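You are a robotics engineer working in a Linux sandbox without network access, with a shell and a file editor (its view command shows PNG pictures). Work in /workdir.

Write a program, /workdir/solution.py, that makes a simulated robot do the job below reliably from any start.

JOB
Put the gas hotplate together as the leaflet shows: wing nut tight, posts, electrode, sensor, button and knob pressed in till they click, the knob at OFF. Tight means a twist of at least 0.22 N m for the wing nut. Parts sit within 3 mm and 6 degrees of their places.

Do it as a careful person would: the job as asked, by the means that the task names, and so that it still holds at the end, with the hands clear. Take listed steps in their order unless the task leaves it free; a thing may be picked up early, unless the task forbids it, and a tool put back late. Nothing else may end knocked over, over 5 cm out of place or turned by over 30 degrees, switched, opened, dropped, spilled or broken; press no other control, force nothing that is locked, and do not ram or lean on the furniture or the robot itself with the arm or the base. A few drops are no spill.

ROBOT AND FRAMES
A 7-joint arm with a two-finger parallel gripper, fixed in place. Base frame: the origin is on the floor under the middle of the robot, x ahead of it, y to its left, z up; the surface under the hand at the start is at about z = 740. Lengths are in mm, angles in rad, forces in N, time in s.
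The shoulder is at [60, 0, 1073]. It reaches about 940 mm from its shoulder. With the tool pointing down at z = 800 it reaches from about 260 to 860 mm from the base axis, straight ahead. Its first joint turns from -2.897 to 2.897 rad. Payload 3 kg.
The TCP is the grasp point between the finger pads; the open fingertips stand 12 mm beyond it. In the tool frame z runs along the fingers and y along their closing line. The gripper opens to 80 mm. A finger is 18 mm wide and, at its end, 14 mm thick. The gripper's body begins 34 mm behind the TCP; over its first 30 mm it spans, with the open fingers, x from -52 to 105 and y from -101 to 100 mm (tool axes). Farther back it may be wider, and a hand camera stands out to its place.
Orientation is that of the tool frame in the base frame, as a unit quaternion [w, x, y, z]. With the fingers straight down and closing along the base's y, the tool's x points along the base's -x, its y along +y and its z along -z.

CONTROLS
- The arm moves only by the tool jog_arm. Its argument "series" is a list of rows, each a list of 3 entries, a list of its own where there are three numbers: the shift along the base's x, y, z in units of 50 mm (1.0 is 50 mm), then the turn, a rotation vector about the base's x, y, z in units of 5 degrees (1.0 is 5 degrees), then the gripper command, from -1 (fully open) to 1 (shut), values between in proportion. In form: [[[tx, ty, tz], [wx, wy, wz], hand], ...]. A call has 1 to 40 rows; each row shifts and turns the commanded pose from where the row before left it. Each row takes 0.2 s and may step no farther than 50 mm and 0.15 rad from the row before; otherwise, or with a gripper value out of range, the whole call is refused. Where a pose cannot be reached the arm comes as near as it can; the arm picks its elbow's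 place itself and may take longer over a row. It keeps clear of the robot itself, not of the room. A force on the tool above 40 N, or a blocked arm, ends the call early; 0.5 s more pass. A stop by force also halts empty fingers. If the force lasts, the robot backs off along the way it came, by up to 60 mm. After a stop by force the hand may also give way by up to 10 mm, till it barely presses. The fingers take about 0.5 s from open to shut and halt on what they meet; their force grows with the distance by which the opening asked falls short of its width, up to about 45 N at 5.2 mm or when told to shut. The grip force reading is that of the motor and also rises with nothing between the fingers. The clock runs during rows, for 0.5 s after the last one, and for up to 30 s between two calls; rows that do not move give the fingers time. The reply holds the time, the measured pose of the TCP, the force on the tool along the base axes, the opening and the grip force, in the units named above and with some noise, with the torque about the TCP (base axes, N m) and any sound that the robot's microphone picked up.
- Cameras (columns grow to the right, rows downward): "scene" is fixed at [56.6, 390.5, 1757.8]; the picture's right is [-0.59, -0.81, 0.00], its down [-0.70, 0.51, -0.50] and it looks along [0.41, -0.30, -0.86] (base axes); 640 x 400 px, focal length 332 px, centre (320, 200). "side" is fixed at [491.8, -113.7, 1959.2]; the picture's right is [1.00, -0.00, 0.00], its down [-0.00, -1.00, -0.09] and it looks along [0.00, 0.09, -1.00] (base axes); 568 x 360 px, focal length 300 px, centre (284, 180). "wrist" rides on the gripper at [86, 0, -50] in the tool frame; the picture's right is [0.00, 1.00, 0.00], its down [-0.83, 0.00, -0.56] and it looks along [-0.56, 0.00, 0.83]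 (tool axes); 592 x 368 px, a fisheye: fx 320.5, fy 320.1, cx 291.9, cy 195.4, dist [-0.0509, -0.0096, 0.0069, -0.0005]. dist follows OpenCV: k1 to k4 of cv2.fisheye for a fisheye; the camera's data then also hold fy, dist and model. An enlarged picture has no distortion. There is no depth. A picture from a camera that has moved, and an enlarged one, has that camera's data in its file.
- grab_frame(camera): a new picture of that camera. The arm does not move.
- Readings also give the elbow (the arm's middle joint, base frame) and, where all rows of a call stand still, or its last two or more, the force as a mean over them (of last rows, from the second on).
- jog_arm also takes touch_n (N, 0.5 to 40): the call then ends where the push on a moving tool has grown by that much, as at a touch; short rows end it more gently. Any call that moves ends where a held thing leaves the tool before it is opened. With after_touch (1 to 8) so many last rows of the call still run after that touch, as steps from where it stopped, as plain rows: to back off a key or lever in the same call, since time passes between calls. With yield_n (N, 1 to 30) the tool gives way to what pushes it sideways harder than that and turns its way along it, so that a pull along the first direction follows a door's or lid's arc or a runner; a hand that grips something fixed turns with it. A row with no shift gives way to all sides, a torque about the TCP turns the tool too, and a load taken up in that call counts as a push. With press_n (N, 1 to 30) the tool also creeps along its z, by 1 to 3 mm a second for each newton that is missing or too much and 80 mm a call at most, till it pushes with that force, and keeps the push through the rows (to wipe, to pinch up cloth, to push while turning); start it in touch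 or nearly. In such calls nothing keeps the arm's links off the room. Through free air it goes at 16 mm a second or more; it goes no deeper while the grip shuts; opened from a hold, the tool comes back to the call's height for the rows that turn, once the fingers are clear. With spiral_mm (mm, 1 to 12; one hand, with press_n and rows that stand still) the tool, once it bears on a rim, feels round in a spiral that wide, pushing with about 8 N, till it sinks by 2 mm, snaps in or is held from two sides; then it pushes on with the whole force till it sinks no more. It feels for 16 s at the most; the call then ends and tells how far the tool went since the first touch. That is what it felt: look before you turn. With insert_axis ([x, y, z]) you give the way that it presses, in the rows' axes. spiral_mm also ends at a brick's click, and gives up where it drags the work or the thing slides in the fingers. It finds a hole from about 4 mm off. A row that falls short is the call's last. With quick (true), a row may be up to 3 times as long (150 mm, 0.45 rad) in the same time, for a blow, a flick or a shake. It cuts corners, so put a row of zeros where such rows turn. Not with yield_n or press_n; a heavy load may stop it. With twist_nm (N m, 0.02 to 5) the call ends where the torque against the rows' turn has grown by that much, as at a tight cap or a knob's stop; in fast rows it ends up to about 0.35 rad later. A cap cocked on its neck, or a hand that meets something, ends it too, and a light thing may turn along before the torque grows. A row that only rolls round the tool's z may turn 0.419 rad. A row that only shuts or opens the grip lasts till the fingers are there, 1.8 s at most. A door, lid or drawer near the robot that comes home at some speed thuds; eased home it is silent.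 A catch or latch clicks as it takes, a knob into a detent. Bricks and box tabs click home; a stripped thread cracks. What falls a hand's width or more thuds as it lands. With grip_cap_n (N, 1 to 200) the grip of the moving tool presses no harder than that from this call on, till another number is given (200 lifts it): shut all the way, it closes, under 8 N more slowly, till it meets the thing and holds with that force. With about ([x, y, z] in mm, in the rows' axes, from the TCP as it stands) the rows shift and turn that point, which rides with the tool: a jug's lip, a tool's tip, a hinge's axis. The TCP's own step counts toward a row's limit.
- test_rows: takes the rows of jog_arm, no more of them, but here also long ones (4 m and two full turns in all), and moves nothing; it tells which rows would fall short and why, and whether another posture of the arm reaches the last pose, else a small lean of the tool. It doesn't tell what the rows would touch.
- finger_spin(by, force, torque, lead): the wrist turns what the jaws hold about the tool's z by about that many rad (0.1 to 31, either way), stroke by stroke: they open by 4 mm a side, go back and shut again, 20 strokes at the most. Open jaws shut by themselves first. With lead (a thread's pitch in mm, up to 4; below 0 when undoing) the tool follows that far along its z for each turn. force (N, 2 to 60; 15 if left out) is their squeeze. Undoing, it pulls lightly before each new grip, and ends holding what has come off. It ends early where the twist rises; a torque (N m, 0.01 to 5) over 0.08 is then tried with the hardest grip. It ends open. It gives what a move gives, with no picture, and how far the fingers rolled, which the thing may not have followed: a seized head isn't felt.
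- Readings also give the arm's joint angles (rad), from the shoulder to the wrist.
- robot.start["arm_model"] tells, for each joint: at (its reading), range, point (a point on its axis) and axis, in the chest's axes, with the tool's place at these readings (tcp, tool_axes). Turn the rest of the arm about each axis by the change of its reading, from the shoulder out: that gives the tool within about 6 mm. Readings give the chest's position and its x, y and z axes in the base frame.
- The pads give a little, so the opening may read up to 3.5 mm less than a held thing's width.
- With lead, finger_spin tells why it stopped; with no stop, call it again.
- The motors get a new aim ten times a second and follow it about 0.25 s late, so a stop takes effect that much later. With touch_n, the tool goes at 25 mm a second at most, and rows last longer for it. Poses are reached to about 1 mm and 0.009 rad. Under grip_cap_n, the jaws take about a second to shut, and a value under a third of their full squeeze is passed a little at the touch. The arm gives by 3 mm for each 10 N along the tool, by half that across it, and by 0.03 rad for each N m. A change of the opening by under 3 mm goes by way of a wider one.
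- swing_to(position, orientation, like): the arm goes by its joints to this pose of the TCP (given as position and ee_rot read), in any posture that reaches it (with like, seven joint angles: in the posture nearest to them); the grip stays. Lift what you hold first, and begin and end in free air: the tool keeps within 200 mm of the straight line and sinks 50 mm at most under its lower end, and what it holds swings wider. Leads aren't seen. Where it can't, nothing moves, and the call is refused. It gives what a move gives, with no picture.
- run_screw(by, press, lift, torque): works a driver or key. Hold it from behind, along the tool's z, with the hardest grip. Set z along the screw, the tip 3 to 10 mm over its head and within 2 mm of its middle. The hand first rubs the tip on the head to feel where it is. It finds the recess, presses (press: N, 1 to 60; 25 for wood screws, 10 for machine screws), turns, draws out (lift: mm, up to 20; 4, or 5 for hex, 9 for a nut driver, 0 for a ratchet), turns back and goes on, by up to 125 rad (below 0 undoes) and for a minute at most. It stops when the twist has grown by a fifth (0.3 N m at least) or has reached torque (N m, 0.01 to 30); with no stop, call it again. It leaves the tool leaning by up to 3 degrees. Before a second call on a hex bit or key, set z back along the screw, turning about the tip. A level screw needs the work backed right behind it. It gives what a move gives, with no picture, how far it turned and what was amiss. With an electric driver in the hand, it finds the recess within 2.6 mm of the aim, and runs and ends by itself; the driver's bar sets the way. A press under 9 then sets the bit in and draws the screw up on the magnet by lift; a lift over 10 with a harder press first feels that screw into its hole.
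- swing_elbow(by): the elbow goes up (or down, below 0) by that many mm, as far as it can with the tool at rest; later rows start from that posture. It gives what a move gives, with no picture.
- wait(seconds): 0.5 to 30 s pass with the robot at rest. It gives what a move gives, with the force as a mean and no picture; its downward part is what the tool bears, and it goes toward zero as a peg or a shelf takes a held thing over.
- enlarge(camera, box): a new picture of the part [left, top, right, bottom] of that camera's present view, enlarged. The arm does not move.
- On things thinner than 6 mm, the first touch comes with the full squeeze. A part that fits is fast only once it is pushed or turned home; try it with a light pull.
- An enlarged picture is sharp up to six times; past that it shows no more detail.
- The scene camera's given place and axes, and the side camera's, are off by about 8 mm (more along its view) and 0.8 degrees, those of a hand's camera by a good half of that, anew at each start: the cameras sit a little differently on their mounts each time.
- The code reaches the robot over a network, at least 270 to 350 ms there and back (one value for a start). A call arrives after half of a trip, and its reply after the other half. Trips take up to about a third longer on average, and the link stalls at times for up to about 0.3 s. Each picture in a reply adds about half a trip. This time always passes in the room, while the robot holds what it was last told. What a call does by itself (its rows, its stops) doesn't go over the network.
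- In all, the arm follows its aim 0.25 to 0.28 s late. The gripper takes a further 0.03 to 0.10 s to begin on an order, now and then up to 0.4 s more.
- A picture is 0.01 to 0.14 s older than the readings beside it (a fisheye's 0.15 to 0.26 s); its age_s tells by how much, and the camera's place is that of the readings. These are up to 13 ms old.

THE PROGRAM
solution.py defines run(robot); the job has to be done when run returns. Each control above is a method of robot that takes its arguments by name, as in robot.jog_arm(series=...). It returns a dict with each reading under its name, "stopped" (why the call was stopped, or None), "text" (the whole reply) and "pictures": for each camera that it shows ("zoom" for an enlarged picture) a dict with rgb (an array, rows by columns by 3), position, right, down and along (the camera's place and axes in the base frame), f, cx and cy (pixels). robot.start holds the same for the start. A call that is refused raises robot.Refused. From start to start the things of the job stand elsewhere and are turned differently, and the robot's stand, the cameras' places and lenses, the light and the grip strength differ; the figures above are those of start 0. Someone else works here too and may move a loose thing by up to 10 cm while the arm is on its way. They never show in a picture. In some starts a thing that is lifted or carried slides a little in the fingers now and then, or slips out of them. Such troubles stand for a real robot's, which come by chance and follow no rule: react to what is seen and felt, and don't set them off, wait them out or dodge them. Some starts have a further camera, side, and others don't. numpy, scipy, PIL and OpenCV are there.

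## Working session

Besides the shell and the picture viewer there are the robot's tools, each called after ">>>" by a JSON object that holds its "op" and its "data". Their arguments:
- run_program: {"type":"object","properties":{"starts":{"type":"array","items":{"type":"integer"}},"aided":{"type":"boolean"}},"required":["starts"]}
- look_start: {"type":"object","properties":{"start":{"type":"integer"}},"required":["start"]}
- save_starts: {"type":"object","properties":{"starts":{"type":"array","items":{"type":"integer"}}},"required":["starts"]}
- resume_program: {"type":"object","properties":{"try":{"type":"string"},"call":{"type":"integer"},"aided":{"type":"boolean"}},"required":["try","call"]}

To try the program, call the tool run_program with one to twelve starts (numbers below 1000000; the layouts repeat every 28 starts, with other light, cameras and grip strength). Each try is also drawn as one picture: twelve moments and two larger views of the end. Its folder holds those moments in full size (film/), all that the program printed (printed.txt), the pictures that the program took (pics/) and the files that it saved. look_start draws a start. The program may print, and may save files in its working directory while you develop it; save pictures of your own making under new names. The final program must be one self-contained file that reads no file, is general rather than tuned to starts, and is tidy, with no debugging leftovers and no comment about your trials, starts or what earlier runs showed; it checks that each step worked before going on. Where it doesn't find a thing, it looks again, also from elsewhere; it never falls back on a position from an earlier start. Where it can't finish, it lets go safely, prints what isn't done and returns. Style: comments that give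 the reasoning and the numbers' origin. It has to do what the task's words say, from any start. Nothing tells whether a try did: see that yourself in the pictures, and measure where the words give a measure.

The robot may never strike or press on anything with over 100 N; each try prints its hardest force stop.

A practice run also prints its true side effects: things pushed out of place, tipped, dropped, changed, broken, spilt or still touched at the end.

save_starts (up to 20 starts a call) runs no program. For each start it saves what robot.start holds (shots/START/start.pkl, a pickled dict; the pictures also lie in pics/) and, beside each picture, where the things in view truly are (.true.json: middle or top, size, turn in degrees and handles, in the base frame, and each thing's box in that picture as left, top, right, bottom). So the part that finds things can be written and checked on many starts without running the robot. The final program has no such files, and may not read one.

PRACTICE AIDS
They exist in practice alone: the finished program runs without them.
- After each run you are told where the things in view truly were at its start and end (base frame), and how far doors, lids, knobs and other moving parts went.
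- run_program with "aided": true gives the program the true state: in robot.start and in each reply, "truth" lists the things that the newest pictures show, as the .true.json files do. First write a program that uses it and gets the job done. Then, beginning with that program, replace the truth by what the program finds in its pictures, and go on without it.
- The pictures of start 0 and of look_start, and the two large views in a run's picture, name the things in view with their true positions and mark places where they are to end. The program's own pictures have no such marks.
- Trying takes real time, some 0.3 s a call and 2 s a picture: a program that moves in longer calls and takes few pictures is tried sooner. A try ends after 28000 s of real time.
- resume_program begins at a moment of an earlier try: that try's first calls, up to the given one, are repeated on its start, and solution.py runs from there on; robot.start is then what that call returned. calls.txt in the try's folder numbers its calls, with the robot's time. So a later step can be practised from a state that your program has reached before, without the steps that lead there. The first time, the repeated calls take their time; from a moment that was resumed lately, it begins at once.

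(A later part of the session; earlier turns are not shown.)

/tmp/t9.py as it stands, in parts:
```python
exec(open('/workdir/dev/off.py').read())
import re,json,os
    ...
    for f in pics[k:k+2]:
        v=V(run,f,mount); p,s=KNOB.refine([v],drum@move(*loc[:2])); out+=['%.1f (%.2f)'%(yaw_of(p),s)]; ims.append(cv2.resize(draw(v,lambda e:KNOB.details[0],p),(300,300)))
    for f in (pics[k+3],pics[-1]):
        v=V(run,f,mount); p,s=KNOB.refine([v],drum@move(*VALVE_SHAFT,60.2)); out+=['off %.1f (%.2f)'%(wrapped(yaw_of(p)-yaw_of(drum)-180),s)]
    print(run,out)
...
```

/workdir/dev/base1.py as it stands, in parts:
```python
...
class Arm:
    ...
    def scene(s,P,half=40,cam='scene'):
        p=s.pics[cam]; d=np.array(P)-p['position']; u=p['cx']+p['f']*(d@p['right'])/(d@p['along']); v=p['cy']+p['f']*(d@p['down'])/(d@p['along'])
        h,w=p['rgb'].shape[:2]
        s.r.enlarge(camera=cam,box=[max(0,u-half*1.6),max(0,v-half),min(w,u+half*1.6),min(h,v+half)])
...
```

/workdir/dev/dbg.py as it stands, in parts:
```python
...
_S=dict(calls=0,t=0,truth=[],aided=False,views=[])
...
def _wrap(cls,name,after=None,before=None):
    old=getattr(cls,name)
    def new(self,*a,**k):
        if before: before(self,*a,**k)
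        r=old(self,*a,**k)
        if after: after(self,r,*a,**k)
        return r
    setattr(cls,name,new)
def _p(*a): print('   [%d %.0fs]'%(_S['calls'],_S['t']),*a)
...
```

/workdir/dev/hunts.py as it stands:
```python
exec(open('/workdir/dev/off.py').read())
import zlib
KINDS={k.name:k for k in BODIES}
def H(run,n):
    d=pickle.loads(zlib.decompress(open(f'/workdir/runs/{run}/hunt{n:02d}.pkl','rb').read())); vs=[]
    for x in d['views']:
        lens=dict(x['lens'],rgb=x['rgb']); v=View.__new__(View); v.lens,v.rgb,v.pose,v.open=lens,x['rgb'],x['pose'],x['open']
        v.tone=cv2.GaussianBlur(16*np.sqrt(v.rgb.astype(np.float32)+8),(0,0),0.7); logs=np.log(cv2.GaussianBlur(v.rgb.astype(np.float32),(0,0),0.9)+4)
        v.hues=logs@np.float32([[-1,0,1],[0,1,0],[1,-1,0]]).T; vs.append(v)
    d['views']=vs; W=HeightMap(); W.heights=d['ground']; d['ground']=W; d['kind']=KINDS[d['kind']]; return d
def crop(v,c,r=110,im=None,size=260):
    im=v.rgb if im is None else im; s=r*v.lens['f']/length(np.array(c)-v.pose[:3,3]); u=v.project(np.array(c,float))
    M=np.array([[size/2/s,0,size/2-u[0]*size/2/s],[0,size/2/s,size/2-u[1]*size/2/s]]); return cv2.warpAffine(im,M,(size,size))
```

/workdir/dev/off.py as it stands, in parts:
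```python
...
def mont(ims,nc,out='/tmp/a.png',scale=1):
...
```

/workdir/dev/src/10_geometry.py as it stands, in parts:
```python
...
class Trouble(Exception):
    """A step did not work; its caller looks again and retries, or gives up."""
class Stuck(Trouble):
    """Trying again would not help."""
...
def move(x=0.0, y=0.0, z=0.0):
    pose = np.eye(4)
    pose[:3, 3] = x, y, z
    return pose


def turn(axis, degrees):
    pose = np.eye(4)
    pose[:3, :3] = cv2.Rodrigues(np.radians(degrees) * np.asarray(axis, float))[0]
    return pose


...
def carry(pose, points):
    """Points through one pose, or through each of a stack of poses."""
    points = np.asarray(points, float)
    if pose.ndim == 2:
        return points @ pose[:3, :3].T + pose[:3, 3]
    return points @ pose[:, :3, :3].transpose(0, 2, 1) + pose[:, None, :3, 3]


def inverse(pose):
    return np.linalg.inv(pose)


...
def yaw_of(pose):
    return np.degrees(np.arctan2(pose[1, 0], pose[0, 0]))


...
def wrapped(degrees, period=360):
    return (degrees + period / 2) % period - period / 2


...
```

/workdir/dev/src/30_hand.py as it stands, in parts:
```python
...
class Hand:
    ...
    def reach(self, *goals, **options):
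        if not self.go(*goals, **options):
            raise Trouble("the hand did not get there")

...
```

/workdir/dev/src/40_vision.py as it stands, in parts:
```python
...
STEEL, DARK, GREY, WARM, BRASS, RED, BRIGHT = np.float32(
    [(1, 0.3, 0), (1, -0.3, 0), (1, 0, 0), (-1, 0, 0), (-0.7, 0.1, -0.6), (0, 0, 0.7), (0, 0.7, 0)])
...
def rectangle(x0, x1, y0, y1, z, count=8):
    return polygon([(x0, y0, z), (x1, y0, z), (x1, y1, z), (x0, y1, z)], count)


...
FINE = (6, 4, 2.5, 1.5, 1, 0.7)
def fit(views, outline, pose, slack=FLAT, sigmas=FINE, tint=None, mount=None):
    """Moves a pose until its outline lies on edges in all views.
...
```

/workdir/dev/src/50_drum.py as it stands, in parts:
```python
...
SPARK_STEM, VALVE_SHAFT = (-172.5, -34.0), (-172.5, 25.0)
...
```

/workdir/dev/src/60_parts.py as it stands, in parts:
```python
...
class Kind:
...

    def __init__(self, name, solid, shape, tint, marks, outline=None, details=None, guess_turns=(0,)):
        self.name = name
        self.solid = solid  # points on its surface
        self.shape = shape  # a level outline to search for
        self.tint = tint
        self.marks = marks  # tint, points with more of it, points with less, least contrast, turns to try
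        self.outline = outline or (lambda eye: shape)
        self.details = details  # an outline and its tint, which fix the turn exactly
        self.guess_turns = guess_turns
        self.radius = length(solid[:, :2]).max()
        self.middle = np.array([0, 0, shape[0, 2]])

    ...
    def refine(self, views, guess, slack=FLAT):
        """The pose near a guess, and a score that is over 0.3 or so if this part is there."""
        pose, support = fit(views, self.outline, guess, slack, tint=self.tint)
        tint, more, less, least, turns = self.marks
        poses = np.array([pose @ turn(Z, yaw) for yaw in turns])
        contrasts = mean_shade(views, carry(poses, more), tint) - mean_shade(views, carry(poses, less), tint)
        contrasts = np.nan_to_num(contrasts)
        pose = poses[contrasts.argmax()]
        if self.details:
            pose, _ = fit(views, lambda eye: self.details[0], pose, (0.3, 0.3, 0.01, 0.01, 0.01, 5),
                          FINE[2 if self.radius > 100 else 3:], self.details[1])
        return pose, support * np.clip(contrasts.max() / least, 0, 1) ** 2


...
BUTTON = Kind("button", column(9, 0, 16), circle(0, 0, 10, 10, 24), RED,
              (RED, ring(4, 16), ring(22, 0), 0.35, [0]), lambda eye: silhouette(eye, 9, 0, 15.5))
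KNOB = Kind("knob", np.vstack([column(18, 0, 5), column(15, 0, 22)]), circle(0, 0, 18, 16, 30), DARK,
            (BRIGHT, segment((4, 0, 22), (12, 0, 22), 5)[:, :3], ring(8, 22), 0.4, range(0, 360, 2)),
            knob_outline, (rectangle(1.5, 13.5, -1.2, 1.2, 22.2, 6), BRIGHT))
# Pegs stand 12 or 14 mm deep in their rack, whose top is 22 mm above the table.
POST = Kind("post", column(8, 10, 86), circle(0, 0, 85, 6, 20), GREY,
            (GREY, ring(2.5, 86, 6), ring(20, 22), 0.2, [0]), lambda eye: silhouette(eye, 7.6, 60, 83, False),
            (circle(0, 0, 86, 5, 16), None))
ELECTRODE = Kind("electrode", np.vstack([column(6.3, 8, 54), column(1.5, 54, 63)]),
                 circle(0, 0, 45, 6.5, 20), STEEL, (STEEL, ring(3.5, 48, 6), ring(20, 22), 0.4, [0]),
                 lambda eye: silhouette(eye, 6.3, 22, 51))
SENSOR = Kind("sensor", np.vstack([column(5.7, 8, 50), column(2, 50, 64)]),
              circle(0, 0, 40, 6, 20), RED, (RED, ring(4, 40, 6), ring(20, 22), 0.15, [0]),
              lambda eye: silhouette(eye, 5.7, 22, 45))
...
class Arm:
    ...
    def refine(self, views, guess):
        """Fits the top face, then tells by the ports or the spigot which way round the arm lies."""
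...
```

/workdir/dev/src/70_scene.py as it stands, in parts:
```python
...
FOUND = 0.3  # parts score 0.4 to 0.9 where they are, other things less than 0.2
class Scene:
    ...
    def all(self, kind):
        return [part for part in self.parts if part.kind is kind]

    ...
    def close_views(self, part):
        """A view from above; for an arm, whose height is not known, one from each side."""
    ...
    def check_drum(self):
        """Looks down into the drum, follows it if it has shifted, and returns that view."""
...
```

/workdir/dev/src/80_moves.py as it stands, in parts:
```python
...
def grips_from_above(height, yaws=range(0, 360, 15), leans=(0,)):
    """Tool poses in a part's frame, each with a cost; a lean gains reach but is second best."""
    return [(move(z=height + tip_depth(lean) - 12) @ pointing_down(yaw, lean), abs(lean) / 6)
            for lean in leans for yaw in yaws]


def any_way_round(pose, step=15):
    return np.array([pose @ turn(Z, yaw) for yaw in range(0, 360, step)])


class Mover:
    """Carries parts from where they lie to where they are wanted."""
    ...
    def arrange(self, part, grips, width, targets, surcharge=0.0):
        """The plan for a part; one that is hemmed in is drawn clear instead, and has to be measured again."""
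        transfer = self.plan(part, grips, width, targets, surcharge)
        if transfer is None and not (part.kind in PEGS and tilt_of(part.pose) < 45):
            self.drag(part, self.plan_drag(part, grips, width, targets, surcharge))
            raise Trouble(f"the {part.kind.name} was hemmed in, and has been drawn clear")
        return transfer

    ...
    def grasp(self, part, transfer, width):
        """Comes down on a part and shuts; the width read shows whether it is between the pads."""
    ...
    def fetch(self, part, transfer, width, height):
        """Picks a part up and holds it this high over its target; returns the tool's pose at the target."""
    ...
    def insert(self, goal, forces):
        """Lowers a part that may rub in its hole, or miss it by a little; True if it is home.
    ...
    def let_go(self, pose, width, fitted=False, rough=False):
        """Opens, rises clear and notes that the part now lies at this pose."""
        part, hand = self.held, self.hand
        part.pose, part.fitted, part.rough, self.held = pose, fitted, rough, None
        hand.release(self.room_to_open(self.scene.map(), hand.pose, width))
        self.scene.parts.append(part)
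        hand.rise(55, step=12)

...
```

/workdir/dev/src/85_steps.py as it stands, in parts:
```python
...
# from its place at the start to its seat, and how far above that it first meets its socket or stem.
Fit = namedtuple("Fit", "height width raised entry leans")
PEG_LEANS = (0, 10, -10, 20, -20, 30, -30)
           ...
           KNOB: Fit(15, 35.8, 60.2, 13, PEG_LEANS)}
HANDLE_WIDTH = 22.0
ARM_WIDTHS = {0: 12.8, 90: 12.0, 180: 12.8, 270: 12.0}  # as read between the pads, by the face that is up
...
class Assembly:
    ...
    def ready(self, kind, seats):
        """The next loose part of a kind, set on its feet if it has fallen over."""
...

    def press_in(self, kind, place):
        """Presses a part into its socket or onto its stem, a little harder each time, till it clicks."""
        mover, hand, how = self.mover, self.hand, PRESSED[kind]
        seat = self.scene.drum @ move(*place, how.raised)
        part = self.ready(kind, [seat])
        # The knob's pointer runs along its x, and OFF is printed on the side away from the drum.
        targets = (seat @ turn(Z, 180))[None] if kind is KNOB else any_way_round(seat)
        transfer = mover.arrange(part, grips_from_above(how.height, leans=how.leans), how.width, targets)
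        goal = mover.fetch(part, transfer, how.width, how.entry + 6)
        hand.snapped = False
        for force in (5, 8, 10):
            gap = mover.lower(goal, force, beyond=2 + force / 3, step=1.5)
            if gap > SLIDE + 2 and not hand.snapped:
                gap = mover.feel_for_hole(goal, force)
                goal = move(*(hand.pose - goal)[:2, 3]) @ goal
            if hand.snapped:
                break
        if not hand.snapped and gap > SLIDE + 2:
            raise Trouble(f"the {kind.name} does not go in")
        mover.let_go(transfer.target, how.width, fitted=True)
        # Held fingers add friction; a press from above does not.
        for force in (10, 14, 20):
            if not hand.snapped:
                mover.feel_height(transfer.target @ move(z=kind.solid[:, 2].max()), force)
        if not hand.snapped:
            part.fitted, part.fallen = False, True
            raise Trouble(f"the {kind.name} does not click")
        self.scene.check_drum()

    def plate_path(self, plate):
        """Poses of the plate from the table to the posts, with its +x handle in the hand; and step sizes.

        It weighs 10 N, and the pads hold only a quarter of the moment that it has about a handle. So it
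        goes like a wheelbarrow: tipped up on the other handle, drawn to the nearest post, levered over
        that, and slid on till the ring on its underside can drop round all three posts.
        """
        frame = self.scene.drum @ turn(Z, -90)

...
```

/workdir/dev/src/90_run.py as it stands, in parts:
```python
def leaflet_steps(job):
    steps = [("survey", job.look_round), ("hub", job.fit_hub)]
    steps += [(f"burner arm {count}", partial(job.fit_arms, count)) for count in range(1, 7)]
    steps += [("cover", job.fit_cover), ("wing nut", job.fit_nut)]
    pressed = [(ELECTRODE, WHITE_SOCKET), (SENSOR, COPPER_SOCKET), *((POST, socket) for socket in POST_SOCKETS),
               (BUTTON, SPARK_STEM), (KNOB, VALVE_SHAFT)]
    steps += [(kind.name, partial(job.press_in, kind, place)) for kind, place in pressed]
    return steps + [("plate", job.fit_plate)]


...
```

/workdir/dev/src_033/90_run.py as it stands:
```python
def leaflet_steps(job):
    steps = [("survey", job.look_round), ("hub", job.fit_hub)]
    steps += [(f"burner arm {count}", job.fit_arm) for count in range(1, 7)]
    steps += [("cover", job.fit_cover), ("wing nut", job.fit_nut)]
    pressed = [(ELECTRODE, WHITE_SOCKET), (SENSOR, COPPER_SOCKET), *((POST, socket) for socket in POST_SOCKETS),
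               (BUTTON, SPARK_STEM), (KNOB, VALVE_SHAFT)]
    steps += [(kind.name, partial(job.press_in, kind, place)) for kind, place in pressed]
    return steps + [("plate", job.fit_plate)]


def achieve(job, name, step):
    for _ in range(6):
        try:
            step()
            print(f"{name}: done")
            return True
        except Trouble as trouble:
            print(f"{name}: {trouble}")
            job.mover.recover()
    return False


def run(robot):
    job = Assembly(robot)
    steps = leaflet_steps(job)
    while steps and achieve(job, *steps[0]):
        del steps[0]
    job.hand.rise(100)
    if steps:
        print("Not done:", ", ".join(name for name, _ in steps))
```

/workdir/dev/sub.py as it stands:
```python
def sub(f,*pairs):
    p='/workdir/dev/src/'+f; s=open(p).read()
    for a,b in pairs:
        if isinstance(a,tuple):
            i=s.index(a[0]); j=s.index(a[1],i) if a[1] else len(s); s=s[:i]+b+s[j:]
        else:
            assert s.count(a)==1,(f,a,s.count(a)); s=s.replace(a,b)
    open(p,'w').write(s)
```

View /tmp/a.png

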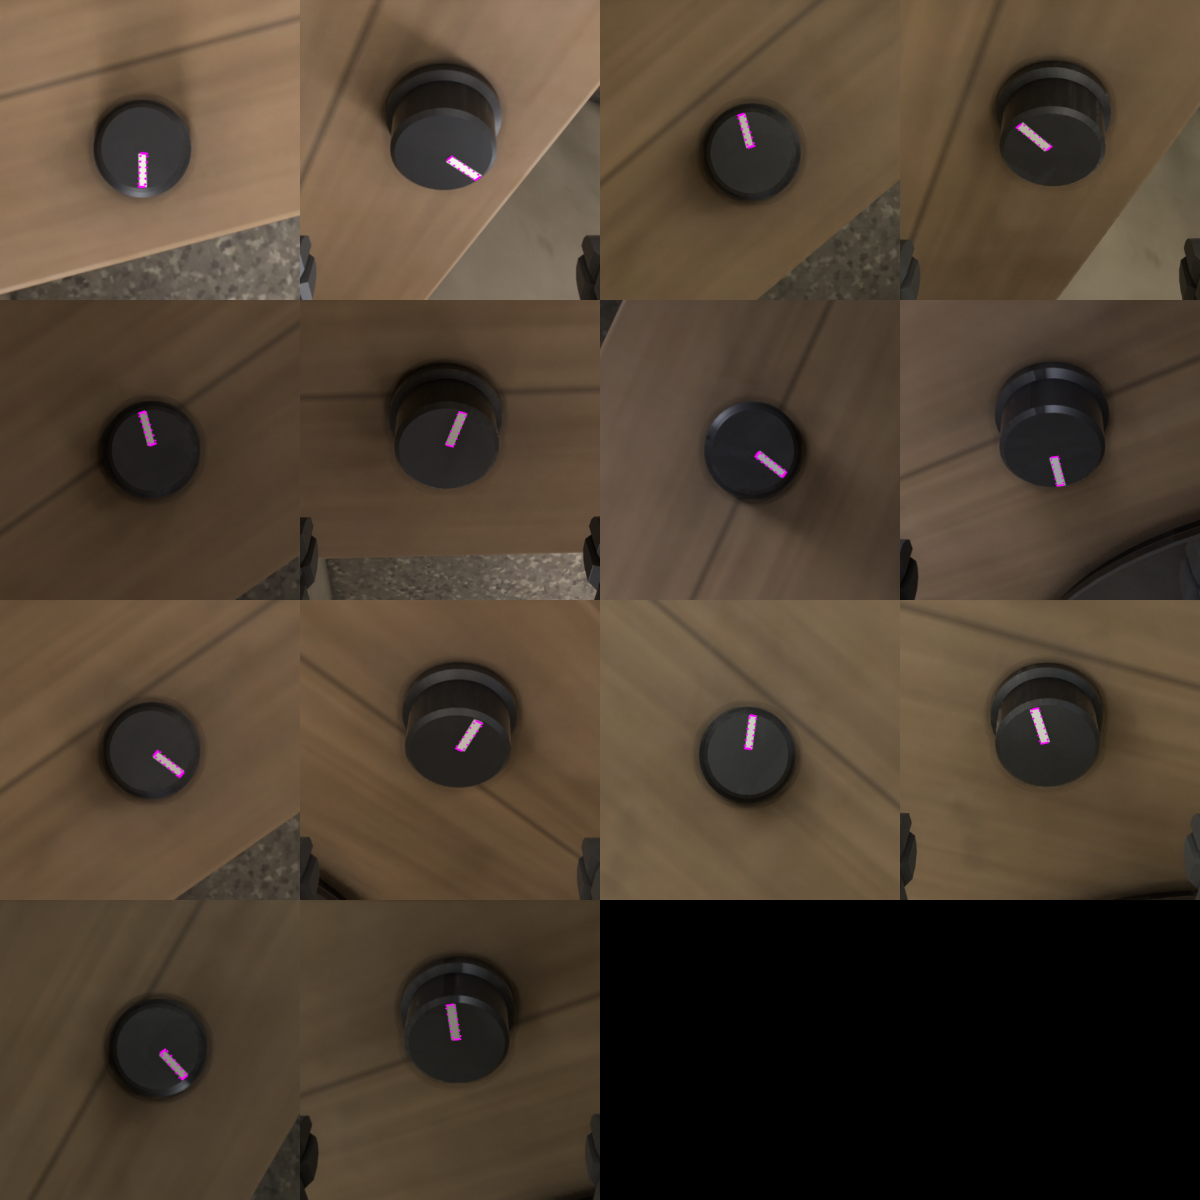

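```bash
cd /workdir; cat > /tmp/p.py <<'E'
s=open('/tmp/t9.py').read()
s=s.replace("out+=['%.1f (%.2f)'%(yaw_of(p),s)];","q,s2=PF(v,p); out+=['%.1f (%.2f %.2f) %s %s'%(yaw_of(q),s,s2,carry(inverse(p),q[:3,3])[:2],q[:2,3])];")
s=s.replace("out+=['off %.1f (%.2f)'%(wrapped(yaw_of(p)-yaw_of(drum)-180),s)]","q,s2=PF(v,p); out+=['off %.1f'%(wrapped(yaw_of(q)-yaw_of(drum)-180))]")
s=s.replace("ims=[]","ims=[]\ndef PF(v,p): return fit([v],lambda e:KNOB.details[0],p,(2,2,.01,.01,.01,10),(2.5,1.5,1,1,.7,.7),BRIGHT)")
open('/tmp/t10.py','w').write(s)
E
python3 /tmp/p.py; python3 /tmp/t10.py
```

```text
038_start38 ['121.8 (0.36 0.82) [ 0.1 -0.8] [584.1  58.5]', '117.9 (0.43 0.66) [0. 0.] [584.1  57.9]', 'off 6.9', 'off 5.4']
038_start37 ['-25.8 (0.43 0.85) [0.1 0.6] [477.5 380.4]', '-21.5 (0.44 0.64) [ 0.  -0.1] [477.5 379.5]', 'off -4.2', 'off -4.5']
038_start29 ['-65.8 (0.34 0.85) [0.1 0.7] [664.3 168.7]', '-65.8 (0.45 0.81) [0.  0.2] [663.9 169.3]', 'off -4.1', 'off -4.0']
038_start63 ['31.6 (0.33 0.80) [-0.   0.4] [136.2 504.2]', '27.7 (0.33 0.55) [-0.  0.] [135.8 504.4]', 'off -6.2', 'off -2.6']
036_start30 ['154.0 (0.36 0.82) [ 0.  -0.7] [581.1  36.2]', '149.5 (0.42 0.56) [0.3 0.1] [580.7  35.4]', 'off 3.4', 'off 3.8']
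036_start32 ['-147.0 (0.38 0.84) [-0.  -0.4] [429.  226.3]', '-148.2 (0.39 0.74) [ 0.  -0.3] [429.  225.9]', 'off 0.4', 'off 0.8']
035_start3 ['163.3 (0.36 0.81) [ 0.1 -0.7] [391.7 339.2]', '166.6 (0.43 0.64) [0.  0.2] [391.5 340.3]', 'off 3.4', 'off 4.2']
```

```bash
cd /workdir; cat > /tmp/p.py <<'E'
import sys; sys.path.insert(0,'/workdir/dev')
from sub import sub
sub('60_parts.py',
('details=None, guess_turns=(0,)):','details=None, guess_turns=(0,), faint=False):'),
('''        self.guess_turns = guess_turns
''','''        self.guess_turns = guess_turns
        self.faint = faint  # its outline melts into its shadow, so the details have to place it as well
'''),
('''            pose, _ = fit(views, lambda eye: self.details[0], pose, (0.3, 0.3, 0.01, 0.01, 0.01, 5),
                          FINE[2 if self.radius > 100 else 3:], self.details[1])
''','''            slack = (2, 2, 0.01, 0.01, 0.01, 10) if self.faint else (0.3, 0.3, 0.01, 0.01, 0.01, 5)
            pose, sharp = fit(views, lambda eye: self.details[0], pose, slack,
                              FINE[2 if self.radius > 100 or self.faint else 3:], self.details[1])
            support = (support + sharp) / 2 if self.faint else support
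'''),
('(rectangle(1.5, 13.5, -1.2, 1.2, 22.2, 6), BRIGHT))','(rectangle(1.5, 13.5, -1.2, 1.2, 22.2, 6), BRIGHT), faint=True)'))
sub('85_steps.py',
('''            raise Trouble(f"the {kind.name} does not click")
        self.scene.check_drum()
''','''            raise Trouble(f"the {kind.name} does not click")
        self.scene.check_drum()
        if kind is KNOB:  # turning it on its shaft would undo the click, so a skewed one is fitted anew
            pose, score = KNOB.refine(self.scene.close_views(part), part.pose)
            if score > FOUND and abs(wrapped(yaw_of(pose) - yaw_of(self.scene.drum) - 180)) > 4.5:
                part.fitted, part.fallen = False, True
                raise Trouble("the knob does not point to OFF")
'''))
E
python3 /tmp/p.py; python3 /tmp/t9.py; cat > dev/knob.py <<'E'

_once=[1]
_og=Mover.grasp
def _gk(s,part,T,w):
    _og(s,part,T,w)
    if _once and part.kind is KNOB: _once.pop(); s.grip=turn(Z,9)@s.grip
Mover.grasp=_gk
def _chk(job):
    k=job.scene.all(KNOB)[0]; p,s=KNOB.refine(job.scene.close_views(k),k.pose); _p('KNOB off %.1f %.2f'%(wrapped(yaw_of(p)-yaw_of(job.scene.drum)-180),s))
def leaflet_steps(job): return [('survey',job.look_round),('knob',partial(job.press_in,KNOB,VALVE_SHAFT)),('chk',partial(_chk,job))]
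E
dev/build.sh dev/dbg.py dev/knob.py
```

```text
038_start38 ['121.4 (0.59)', '118.8 (0.55)', 'off 6.7 (0.65)', 'off 5.5 (0.80)']
038_start37 ['-25.7 (0.64)', '-22.1 (0.55)', 'off -4.3 (0.72)', 'off -4.6 (0.79)']
038_start29 ['-65.7 (0.59)', '-65.8 (0.63)', 'off -4.1 (0.73)', 'off -4.1 (0.81)']
038_start63 ['31.6 (0.56)', '28.1 (0.45)', 'off -11.0 (0.32)', 'off -2.7 (0.79)']
036_start30 ['153.9 (0.59)', '149.7 (0.49)', 'off 3.4 (0.72)', 'off 3.6 (0.78)']
036_start32 ['-147.1 (0.61)', '-147.7 (0.57)', 'off 0.3 (0.72)', 'off 0.9 (0.80)']
035_start3 ['163.1 (0.59)', '164.5 (0.56)', 'off 4.0 (0.71)', 'off 4.8 (0.77)']
```

>>> {"op": "run_program", "data": {"starts": [61], "aided": true}}

```text
start 61: the program ran to its end; ended at 796 s after 357 calls; force stops 0; side effects: none; picture: runs/040_start61/film.png
truly, at the start (base frame, mm): gas hotplate drum middle [507.0, 379.0, 784.0], turned -45.0 degrees; burner hub middle [233.0, 434.0, 754.0], turned 100.0 degrees; burner arm middle [571.0, 84.0, 751.0], turned -13.0 degrees; burner arm middle [638.0, 187.0, 762.0], turned -47.0 degrees; burner arm middle [671.0, 217.0, 762.0], turned -47.0 degrees; burner arm middle [688.0, 273.0, 761.0], turned -35.0 degrees; burner arm middle [852.0, 322.0, 747.0], turned -88.0 degrees; burner arm middle [780.0, 375.0, 752.0], turned 51.0 degrees; burner cover middle [80.0, 646.0, 745.0], turned -41.0 degrees; crepe plate middle [296.0, 702.0, 752.0], turned -44.0 degrees; wing nut middle [166.0, 528.0, 749.0], turned 98.0 degrees; plate post middle [791.0, 112.0, 788.0], turned -40.0 degrees; plate post middle [820.0, 146.0, 788.0], turned -40.0 degrees; plate post middle [849.0, 181.0, 788.0], turned -40.0 degrees; spark electrode middle [763.0, 77.0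, 776.0], turned -40.0 degrees; flame sensor middle [734.0, 43.0, 776.0], turned -40.0 degrees
truly, at the end (base frame, mm): gas hotplate drum middle [502.0, 374.0, 791.0], turned -45.0 degrees; burner hub middle [233.0, 434.0, 754.0], turned 100.0 degrees; burner arm middle [571.0, 84.0, 751.0], turned -13.0 degrees; burner arm middle [638.0, 187.0, 762.0], turned -47.0 degrees; burner arm middle [671.0, 217.0, 762.0], turned -47.0 degrees; burner arm middle [688.0, 273.0, 761.0], turned -35.0 degrees; burner arm middle [852.0, 322.0, 747.0], turned -88.0 degrees; burner arm middle [780.0, 375.0, 752.0], turned 51.0 degrees; burner cover middle [80.0, 646.0, 745.0], turned -41.0 degrees; crepe plate middle [296.0, 702.0, 752.0], turned -44.0 degrees; wing nut middle [166.0, 528.0, 749.0], turned 98.0 degrees; plate post middle [791.0, 112.0, 788.0], turned -40.0 degrees; plate post middle [820.0, 146.0, 788.0], turned -40.0 degrees; plate post middle [849.0, 181.0, 788.0], turned -40.0 degrees; spark electrode middle [763.0, 77.0, 776.0], turned -40.0 degrees; flame sensor middle [734.0, 43.0, 776.0], turned -40.0 degrees
['!!! OVER BUDGET'] drops 0 troubles 11    [357 796s] end cpu 390 mem 314
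```

```bash
cd /workdir; cut -c1-170 runs/040_start61/log.txt
```

```text
   [16 27s] drum [533.4 406.3 739.7] 45.15 mount [-4.7 -0.8  8.9] [-0.1  0.1 -0.6] table [ 71.3 111.8   0.2]
   [36 60s] stock flet[208 226] late[ 42 376] rack[ -27 -390] nsor[-116 -398] rode[ -72 -394] post[ -27 -390] post[  18 -386] post[  63 -383] tray[ -16 -232] hub[-193  23
survey: done
   [39 97s] located knob [-236.  500.   18.]  no truth
   [39 97s] grasp knob cost 0.5 tilt 0 open 62 
   [44 108s] held w 36.2
   [50 118s] in hand no truth w 36.2
   [51 122s] lower 5.0 N gap 8.1 [-3.6  0.8  2.4] w 36.2
   [52 127s] jog_arm STOPPED stopped in row 7: it sank and bears again, or is held from two sides; the commanded pose is now the measured one
   [52 127s] jog_arm ['position: [387.1, 295.9, 804.4]', 'wrist_force: [-0.2, -0.8, -0.1]', 'mean force: [-2.64, -1.66, 2.94]', 'wrist_torque: [0.03, -0.05, 0.02]', 'widt
   [52 127s] spiral gap -10.4
   [53 129s] lower 8.0 N gap -4.5 [ 0.  -1.3 -0.2] w 36.2
   [54 130s] lower 10.0 N gap -5.5 [-0.4 -2.4  0.3] w 36.2
   [60 143s] heard: snap
   [60 143s] lower 10.0 N gap -9.9 [-0.8 -0.8  1.5] w 0.0
   [64 150s] drum [533.4 406.3 739.7] 45.15
knob: the knob does not point to OFF
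   [70 159s] drum [533.4 406.3 739.7] 45.15
   [78 169s] find 1 knob 120 3 0.91 [-182.   25.   57.] no truth
   [86 187s] find 2 knob 20 3 0.44 [-182.   25.   58.] no truth
   [94 200s] find 3 knob 20 3 0.47 [-182.   25.   58.] no truth
   [94 200s] located knob [-184.   25.   66.]  no truth
knob: the hand has no room to take the knob
   [98 212s] drum [533.4 406.3 739.7] 45.15
   [106 221s] find 4 knob 120 3 0.90 [-182.   25.   57.] no truth
   [114 238s] find 5 knob 20 3 0.42 [-182.   26.   58.] no truth
   [122 251s] find 6 knob 20 3 0.48 [-182.   25.   59.] no truth
   [122 251s] located knob [-184.   25.   67.]  no truth
knob: the hand has no room to take the knob
   [126 263s] drum [533.4 406.3 739.7] 45.15
   [134 273s] find 7 knob 120 3 0.90 [-182.   25.   57.] no truth
   [142 291s] find 8 knob 20 3 0.46 [-182.   25.   58.] no truth
   [150 305s] find 9 knob 20 3 0.44 [-182.   25.   58.] no truth
   [150 305s] located knob [-183.   25.   66.]  no truth
knob: the hand has no room to take the knob
   [154 318s] drum [533.4 406.3 739.7] 45.15
   [162 329s] find 10 knob 120 3 0.90 [-182.   25.   57.] no truth
   [170 355s] find 11 knob 20 3 0.42 [-182.   25.   58.] no truth
   [178 373s] find 12 knob 20 3 0.48 [-182.   25.   58.] no truth
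   [178 373s] located knob [-184.   25.   66.]  no truth
knob: the hand has no room to take the knob
   [182 388s] drum [533.4 406.3 739.7] 45.15
   [190 399s] find 13 knob 120 3 0.90 [-182.   26.   57.] no truth
   [198 427s] find 14 knob 20 3 0.45 [-183.   25.   53.] no truth
   [206 444s] find 15 knob 20 3 0.44 [-182.   25.   58.] no truth
   [206 444s] located knob [-184.   26.   46.]  no truth
   [206 444s] set upright knob tilt 172
   [206 444s] grasp knob cost 17.3 tilt 30 open 62 
knob: the fingers missed the knob
   [216 497s] drum [533.4 406.3 739.7] 45.15
   [224 508s] find 16 knob 120 3 0.90 [-182.   25.   57.] no truth
   [232 530s] find 17 knob 20 3 0.46 [-182.   25.   58.] no truth
   [240 546s] find 18 knob 20 3 0.42 [-182.   25.   58.] no truth
   [240 546s] located knob [-184.   25.   66.]  no truth
knob: the hand has no room to take the knob
   [244 560s] drum [533.4 406.3 739.7] 45.15
   [252 570s] find 19 knob 120 3 0.90 [-182.   25.   57.] no truth
   [260 592s] find 20 knob 20 3 0.41 [-182.   25.   58.] no truth
   [268 607s] find 21 knob 20 3 0.49 [-183.   25.   53.] no truth
   [268 607s] located knob [-184.   25.   45.]  no truth
   [268 607s] set upright knob tilt 170
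   [268 607s] grasp knob cost 20.8 tilt 10 open 62 
knob: the fingers missed the knob
   [278 634s] drum [527.5 401.4 739.7] 46.33
   [286 644s] find 22 knob 120 3 0.91 [-174.   28.   57.] no truth
   [294 664s] find 23 knob 20 3 0.58 [-174.   28.   58.] no truth
   [294 664s] located knob [-176.   28.   66.]  no truth
knob: the hand has no room to take the knob
   [298 676s] drum [527.5 401.4 739.7] 46.33
   [306 686s] find 24 knob 120 3 0.91 [-174.   28.   57.] no truth
   [314 706s] find 25 knob 20 3 0.51 [-175.   28.   58.] no truth
   [322 720s] find 26 knob 20 3 0.52 [-175.   28.   58.] no truth
   [322 720s] located knob [-176.   28.   66.]  no truth
knob: the hand has no room to take the knob
   [326 732s] drum [527.5 401.4 739.7] 46.33
   [334 742s] find 27 knob 120 3 0.90 [-174.   28.   57.] no truth
   [342 762s] find 28 knob 20 3 0.59 [-174.   28.   58.] no truth
   [342 762s] located knob [-176.   28.   66.]  no truth
knob: the hand has no room to take the knob
   [346 773s] drum [527.5 401.4 739.7] 46.33
   [354 783s] find 29 knob 120 3 0.90 [-174.   28.   57.] no truth
!!! OVER BUDGET
   [357 796s] end cpu 390 mem 314
```

```bash
cd /workdir; ls runs/040_start61/film; cat > /tmp/t7.py <<'E'
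exec(open('/workdir/dev/hunts.py').read())
ims=[]
for n in (1,22):
    d=H('040_start61',n)
    for v in d['views']: ims.append(crop(v,carry(d['drum'],(-150,0,50)),150,size=420))
mont(ims,3)
E
python3 /tmp/t7.py
```

```text
00_0s.png
01_27s.png
02_53s.png
03_115s.png
04_145s.png
05_192s.png
06_243s.png
07_303s.png
08_384s.png
09_537s.png
10_664s.png
11_796s.png
```

View /tmp/a.png

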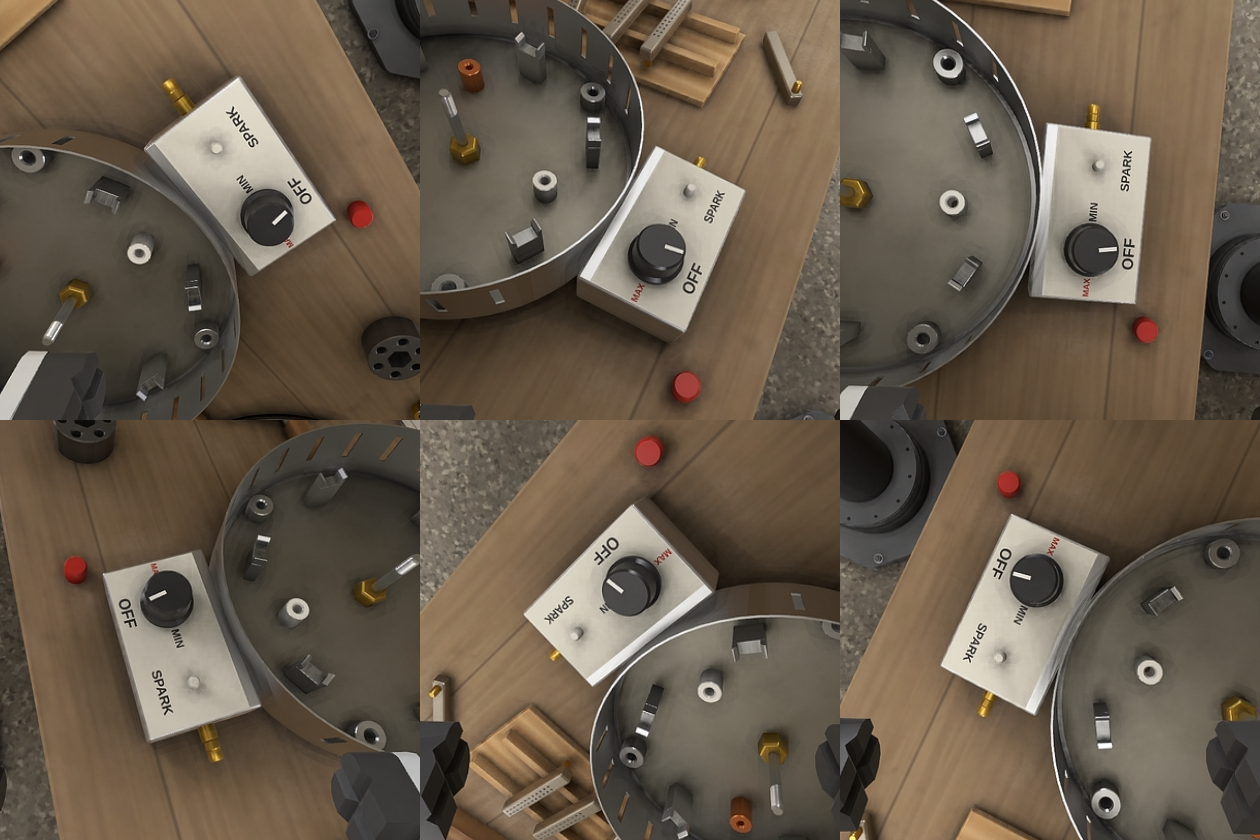

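```bash
cd /workdir; cat > /tmp/p.py <<'E'
import sys; sys.path.insert(0,'/workdir/dev')
from sub import sub
sub('85_steps.py',
(('    def press_in(','        hand.snapped = False'),'''    def plan_press(self, part, place):
        how = PRESSED[part.kind]
        seat = self.scene.drum @ move(*place, how.raised)
        # The knob's pointer runs along its x, and OFF is printed on the side away from the drum.
        targets = (seat @ turn(Z, 180))[None] if part.kind is KNOB else any_way_round(seat)
        return self.mover.arrange(part, grips_from_above(how.height, leans=PEG_LEANS), how.width, targets)

    def press_in(self, kind, place):
        how = PRESSED[kind]
        part = self.ready(kind, [self.scene.drum @ move(*place, how.raised)])
        transfer = self.plan_press(part, place)
        self.press_home(part, transfer, self.mover.fetch(part, transfer, how.width, how.entry + 6))

    def press_home(self, part, transfer, goal):
        """Presses the held part into its socket or onto its stem, a little harder each time, till it clicks."""
        mover, hand, kind = self.mover, self.hand, part.kind
'''),
('mover.let_go(transfer.target, how.width, fitted=True)\n        # Held','mover.let_go(transfer.target, PRESSED[kind].width, fitted=True)\n        # Held'),
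(('        if kind is KNOB:  # turning it','    def plate_path'),'''
    def fit_knob(self):
        """Fits the knob and looks at its pointer. Twisting a skewed one undoes its click, so it is pressed again."""
        mover, scene = self.mover, self.scene
        if not any(knob.fitted for knob in scene.all(KNOB)):
            self.press_in(KNOB, VALVE_SHAFT)
        knob = scene.all(KNOB)[0]
        for _ in range(3):
            pose, score = KNOB.refine(scene.close_views(knob), knob.pose)
            if score < FOUND or abs(wrapped(yaw_of(pose) - yaw_of(scene.drum) - 180)) < 4.5:
                return
            knob.pose, knob.fitted = pose, False
            transfer = self.plan_press(knob, VALVE_SHAFT)
            mover.grasp(knob, transfer, PRESSED[KNOB].width)
            goal = transfer.target @ mover.grip
            self.hand.reach(transfer.target @ turn(Z, 10) @ mover.grip, goal, step=3)
            self.press_home(knob, transfer, goal)
        raise Stuck("the knob does not point to OFF")

'''),
(('Fit = namedtuple','HANDLE_WIDTH'),'''Fit = namedtuple("Fit", "height width raised entry")
PRESSED = {ELECTRODE: Fit(46, 12.0, 19.8, 15), SENSOR: Fit(43, 10.8, 19.8, 15), POST: Fit(75, 15.6, 14.0, 13),
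           BUTTON: Fit(17, 18.0, 60.3, 13), KNOB: Fit(15, 35.8, 60.2, 13)}
PEG_LEANS = (0, 10, -10, 20, -20, 30, -30)
'''))
sub('90_run.py',
('''               (BUTTON, SPARK_STEM), (KNOB, VALVE_SHAFT)]''','''               (BUTTON, SPARK_STEM)]'''),
('return steps + [("plate", job.fit_plate)]','return steps + [("knob", job.fit_knob), ("plate", job.fit_plate)]'))
E
python3 /tmp/p.py; cat > dev/knob.py <<'E'

_once=[1]
_og=Mover.grasp
def _gk(s,part,T,w):
    _og(s,part,T,w)
    if _once and part.kind is KNOB: _once.pop(); s.grip=turn(Z,8)@s.grip
Mover.grasp=_gk
E
cat >> dev/dbg.py <<'E'
_wrap(Assembly,'fit_knob',lambda s,r:_p('knob yaw off %.1f'%wrapped(yaw_of(KNOB.refine([_S['view']],s.scene.all(KNOB)[0].pose)[0])-yaw_of(s.scene.drum)-180)))
E
sed -i 's/^    r=s.hand.robot.grab_frame(camera=.wrist.); f=s.hand.force$/    return/' dev/dbg.py; grep -n -A2 "^def _wp" dev/dbg.py;  dev/build.sh dev/dbg.py dev/knob.py
```

```text
63:def _wp(s):
64-    return
65-    if _S['aided']:
```

>>> {"op": "run_program", "data": {"starts": [33,39,41,28], "aided": true}}

```text
start 33: the program ran to its end; ended at 1715 s after 691 calls; force stops 0; side effects: none; picture: runs/041_start33/film.png
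truly, at the start (base frame, mm): gas hotplate drum middle [507.0, 379.0, 784.0], turned -45.0 degrees; burner hub middle [233.0, 434.0, 754.0], turned 100.0 degrees; burner arm middle [571.0, 84.0, 751.0], turned -13.0 degrees; burner arm middle [638.0, 187.0, 762.0], turned -47.0 degrees; burner arm middle [671.0, 217.0, 762.0], turned -47.0 degrees; burner arm middle [688.0, 273.0, 761.0], turned -35.0 degrees; burner arm middle [852.0, 322.0, 747.0], turned -88.0 degrees; burner arm middle [780.0, 375.0, 752.0], turned 51.0 degrees; burner cover middle [80.0, 646.0, 745.0], turned -41.0 degrees; crepe plate middle [296.0, 702.0, 752.0], turned -44.0 degrees; wing nut middle [166.0, 528.0, 749.0], turned 98.0 degrees; plate post middle [791.0, 112.0, 788.0], turned -40.0 degrees; plate post middle [820.0, 146.0, 788.0], turned -40.0 degrees; plate post middle [849.0, 181.0, 788.0], turned -40.0 degrees; spark electrode middle [763.0, 77.0, 776.0], turned -40.0 degrees; flame sensor middle [734.0, 43.0, 776.0], turned -40.0 degrees
truly, at the end (base frame, mm): gas hotplate drum middle [507.0, 380.0, 784.0], turned -45.0 degrees; burner hub middle [534.0, 407.0, 776.0], turned 75.0 degrees; burner arm middle [474.0, 391.0, 791.0], turned -165.0 degrees; burner arm middle [579.0, 362.0, 791.0], turned -46.0 degrees; burner arm middle [596.0, 424.0, 791.0], turned 15.0 degrees; burner arm middle [518.0, 347.0, 791.0], turned -106.0 degrees; burner arm middle [490.0, 452.0, 791.0], turned 135.0 degrees; burner arm middle [551.0, 469.0, 791.0], turned 75.0 degrees; burner cover middle [534.0, 407.0, 808.0], turned -87.0 degrees; crepe plate middle [536.0, 408.0, 844.0], turned -45.0 degrees; plate post middle [421.0, 438.0, 802.0], turned -130.0 degrees; plate post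 middle [618.0, 490.0, 802.0], turned -70.0 degrees; plate post middle [565.0, 293.0, 802.0], turned -130.0 degrees; gas knob middle [394.0, 303.0, 811.0], turned -45.0 degrees; red spark button middle [437.0, 261.0, 809.0], turned -80.0 degrees; hotplate leaflet middle [589.0, 782.0, 873.0], turned -45.0 degrees
[] drops 1 troubles 1    [691 1715s] end cpu 274 mem 295

start 39: the program ran to its end; ended at 1690 s after 625 calls; force stops 0; side effects: none; picture: runs/041_start39/film.png
truly, at the start (base frame, mm): gas hotplate drum middle [379.0, -436.0, 784.0], turned -135.0 degrees; burner hub middle [488.0, -263.0, 754.0], turned -146.0 degrees; burner arm middle [118.0, -456.0, 747.0], turned 28.0 degrees; burner arm middle [34.0, -565.0, 747.0], turned 95.0 degrees; burner arm middle [140.0, -831.0, 747.0], turned -131.0 degrees; burner arm middle [164.0, -533.0, 757.0], turned -15.0 degrees; burner arm middle [328.0, -807.0, 747.0], turned -116.0 degrees; burner arm middle [396.0, -718.0, 747.0], turned 39.0 degrees; burner cover middle [436.0, -89.0, 745.0], turned -142.0 degrees; crepe plate middle [680.0, -165.0, 752.0], turned -136.0 degrees; wing nut middle [492.0, -46.0, 749.0], turned -130.0 degrees; plate post middle [159.0, -704.0, 788.0], turned -141.0 degrees; plate post middle [188.0, -739.0, 788.0], turned -141.0 degrees; plate post middle [216.0, -774.0, 788.0], turned -141.0 degrees; spark electrode middle [131.0, -670.0, 776.0], turned -141.0 degrees; flame sensor middle [102.0, -635.0, 776.0], turned -141.0 degrees
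truly, at the end (base frame, mm): gas hotplate drum middle [379.0, -436.0, 784.0], turned -135.0 degrees; burner hub middle [406.0, -464.0, 776.0], turned 165.0 degrees; burner arm middle [422.0, -525.0, 791.0], turned -75.0 degrees; burner arm middle [361.0, -508.0, 791.0], turned -135.0 degrees; burner arm middle [390.0, -403.0, 791.0], turned 105.0 degrees; burner arm middle [451.0, -419.0, 791.0], turned 45.0 degrees; burner arm middle [467.0, -480.0, 791.0], turned -15.0 degrees; burner arm middle [345.0, -447.0, 791.0], turned 165.0 degrees; burner cover middle [407.0, -463.0, 808.0], turned 143.0 degrees; crepe plate middle [406.0, -463.0, 844.0], turned -135.0 degrees; wing nut middle [406.0, -463.0, 823.0], turned 74.0 degrees; plate post middle [490.0, -547.0, 802.0], turned -141.0 degrees; plate post middle [293.0, -494.0, 802.0], turned -126.0 degrees; plate post middle [437.0, -349.0, 802.0], turned 55.0 degrees; gas knob middle [302.0, -323.0, 811.0], turned -135.0 degrees; red spark button middle [259.0, -366.0, 808.0], turned -144.0 degrees
[] drops 0 troubles 0    [625 1690s] end cpu 209 mem 303

start 41: the program ran to its end; ended at 1384 s after 541 calls; force stops 0; side effects: none; picture: runs/041_start41/film.png
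truly, at the start (base frame, mm): gas hotplate drum middle [561.0, -97.0, 784.0], turned -89.0 degrees; burner hub middle [405.0, 155.0, 754.0], turned -17.0 degrees; burner arm middle [508.0, -350.0, 762.0], turned -59.0 degrees; burner arm middle [397.0, -389.0, 747.0], turned -122.0 degrees; burner arm middle [769.0, -292.0, 747.0], turned -45.0 degrees; burner arm middle [425.0, -266.0, 751.0], turned 5.0 degrees; burner arm middle [772.0, -434.0, 747.0], turned -96.0 degrees; burner arm middle [664.0, -509.0, 747.0], turned -29.0 degrees; burner cover middle [395.0, 485.0, 745.0], turned 135.0 degrees; crepe plate middle [614.0, 310.0, 752.0], turned -92.0 degrees; wing nut middle [427.0, 246.0, 749.0], turned -75.0 degrees; plate post middle [562.0, -443.0, 788.0], turned -92.0 degrees; plate post middle [607.0, -444.0, 788.0], turned -92.0 degrees; plate post middle [651.0, -446.0, 788.0], turned -92.0 degrees; spark electrode middle [517.0, -441.0, 776.0], turned -92.0 degrees; flame sensor middle [472.0, -439.0, 776.0], turned -92.0 degrees
truly, at the end (base frame, mm): gas hotplate drum middle [561.0, -97.0, 784.0], turned -89.0 degrees; burner hub middle [599.0, -97.0, 776.0], turned -29.0 degrees; burner arm middle [544.0, -66.0, 791.0], turned 151.0 degrees; burner arm middle [598.0, -33.0, 791.0], turned 91.0 degrees; burner arm middle [655.0, -127.0, 791.0], turned -28.0 degrees; burner arm middle [653.0, -63.0, 791.0], turned 31.0 degrees; burner arm middle [600.0, -160.0, 791.0], turned -89.0 degrees; burner arm middle [545.0, -129.0, 791.0], turned -149.0 degrees; burner cover middle [600.0, -96.0, 808.0], turned 74.0 degrees; crepe plate middle [599.0, -95.0, 844.0], turned -89.0 degrees; wing nut middle [599.0, -96.0, 823.0], turned 160.0 degrees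; plate post middle [717.0, -93.0, 802.0], turned -93.0 degrees; plate post middle [543.0, -200.0, 802.0], turned -47.0 degrees; plate post middle [538.0, 5.0, 802.0], turned 148.0 degrees; spark electrode middle [527.0, -98.0, 796.0], turned -150.0 degrees; gas knob middle [426.0, -75.0, 811.0], turned -90.0 degrees
[] drops 0 troubles 0    [540 1383s] end cpu 189 mem 306

start 28: the program ran to its end; ended at 1433 s after 579 calls; force stops 0; side effects: none; picture: runs/041_start28/film.png
truly, at the start (base frame, mm): gas hotplate drum middle [583.0, -110.0, 784.0], turned -91.0 degrees; burner hub middle [386.0, 81.0, 754.0], turned -75.0 degrees; burner arm middle [395.0, -299.0, 747.0], turned 166.0 degrees; burner arm middle [626.0, -528.0, 747.0], turned 130.0 degrees; burner arm middle [798.0, -392.0, 747.0], turned -167.0 degrees; burner arm middle [352.0, -146.0, 747.0], turned 62.0 degrees; burner arm middle [587.0, -309.0, 762.0], turned -119.0 degrees; burner arm middle [736.0, -325.0, 751.0], turned 5.0 degrees; burner cover middle [393.0, 428.0, 745.0], turned -42.0 degrees; crepe plate middle [624.0, 279.0, 752.0], turned -93.0 degrees; wing nut middle [394.0, 238.0, 749.0], turned -71.0 degrees; plate post middle [565.0, -444.0, 788.0], turned -94.0 degrees; plate post middle [609.0, -448.0, 788.0], turned -94.0 degrees; plate post middle [654.0, -451.0, 788.0], turned -94.0 degrees; spark electrode middle [520.0, -441.0, 776.0], turned -94.0 degrees; flame sensor middle [475.0, -438.0, 776.0], turned -94.0 degrees
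truly, at the end (base frame, mm): gas hotplate drum middle [583.0, -109.0, 784.0], turned -90.0 degrees; burner hub middle [622.0, -109.0, 776.0], turned -91.0 degrees; burner arm middle [620.0, -173.0, 791.0], turned -90.0 degrees; burner arm middle [567.0, -77.0, 791.0], turned 150.0 degrees; burner arm middle [622.0, -47.0, 791.0], turned 90.0 degrees; burner arm middle [676.0, -141.0, 791.0], turned -31.0 degrees; burner arm middle [566.0, -141.0, 791.0], turned -150.0 degrees; burner arm middle [677.0, -79.0, 791.0], turned 29.0 degrees; burner cover middle [621.0, -110.0, 808.0], turned -124.0 degrees; crepe plate middle [623.0, -110.0, 844.0], turned -90.0 degrees; wing nut middle [621.0, -110.0, 823.0], turned -172.0 degrees; plate post middle [739.0, -111.0, 802.0], turned -95.0 degrees; plate post middle [562.0, -211.0, 802.0], turned -50.0 degrees; plate post middle [563.0, -7.0, 802.0], turned -35.0 degrees; gas knob middle [449.0, -83.0, 811.0], turned -90.0 degrees; red spark button middle [448.0, -143.0, 808.0], turned -165.0 degrees
[] drops 0 troubles 0    [577 1433s] end cpu 172 mem 227
```

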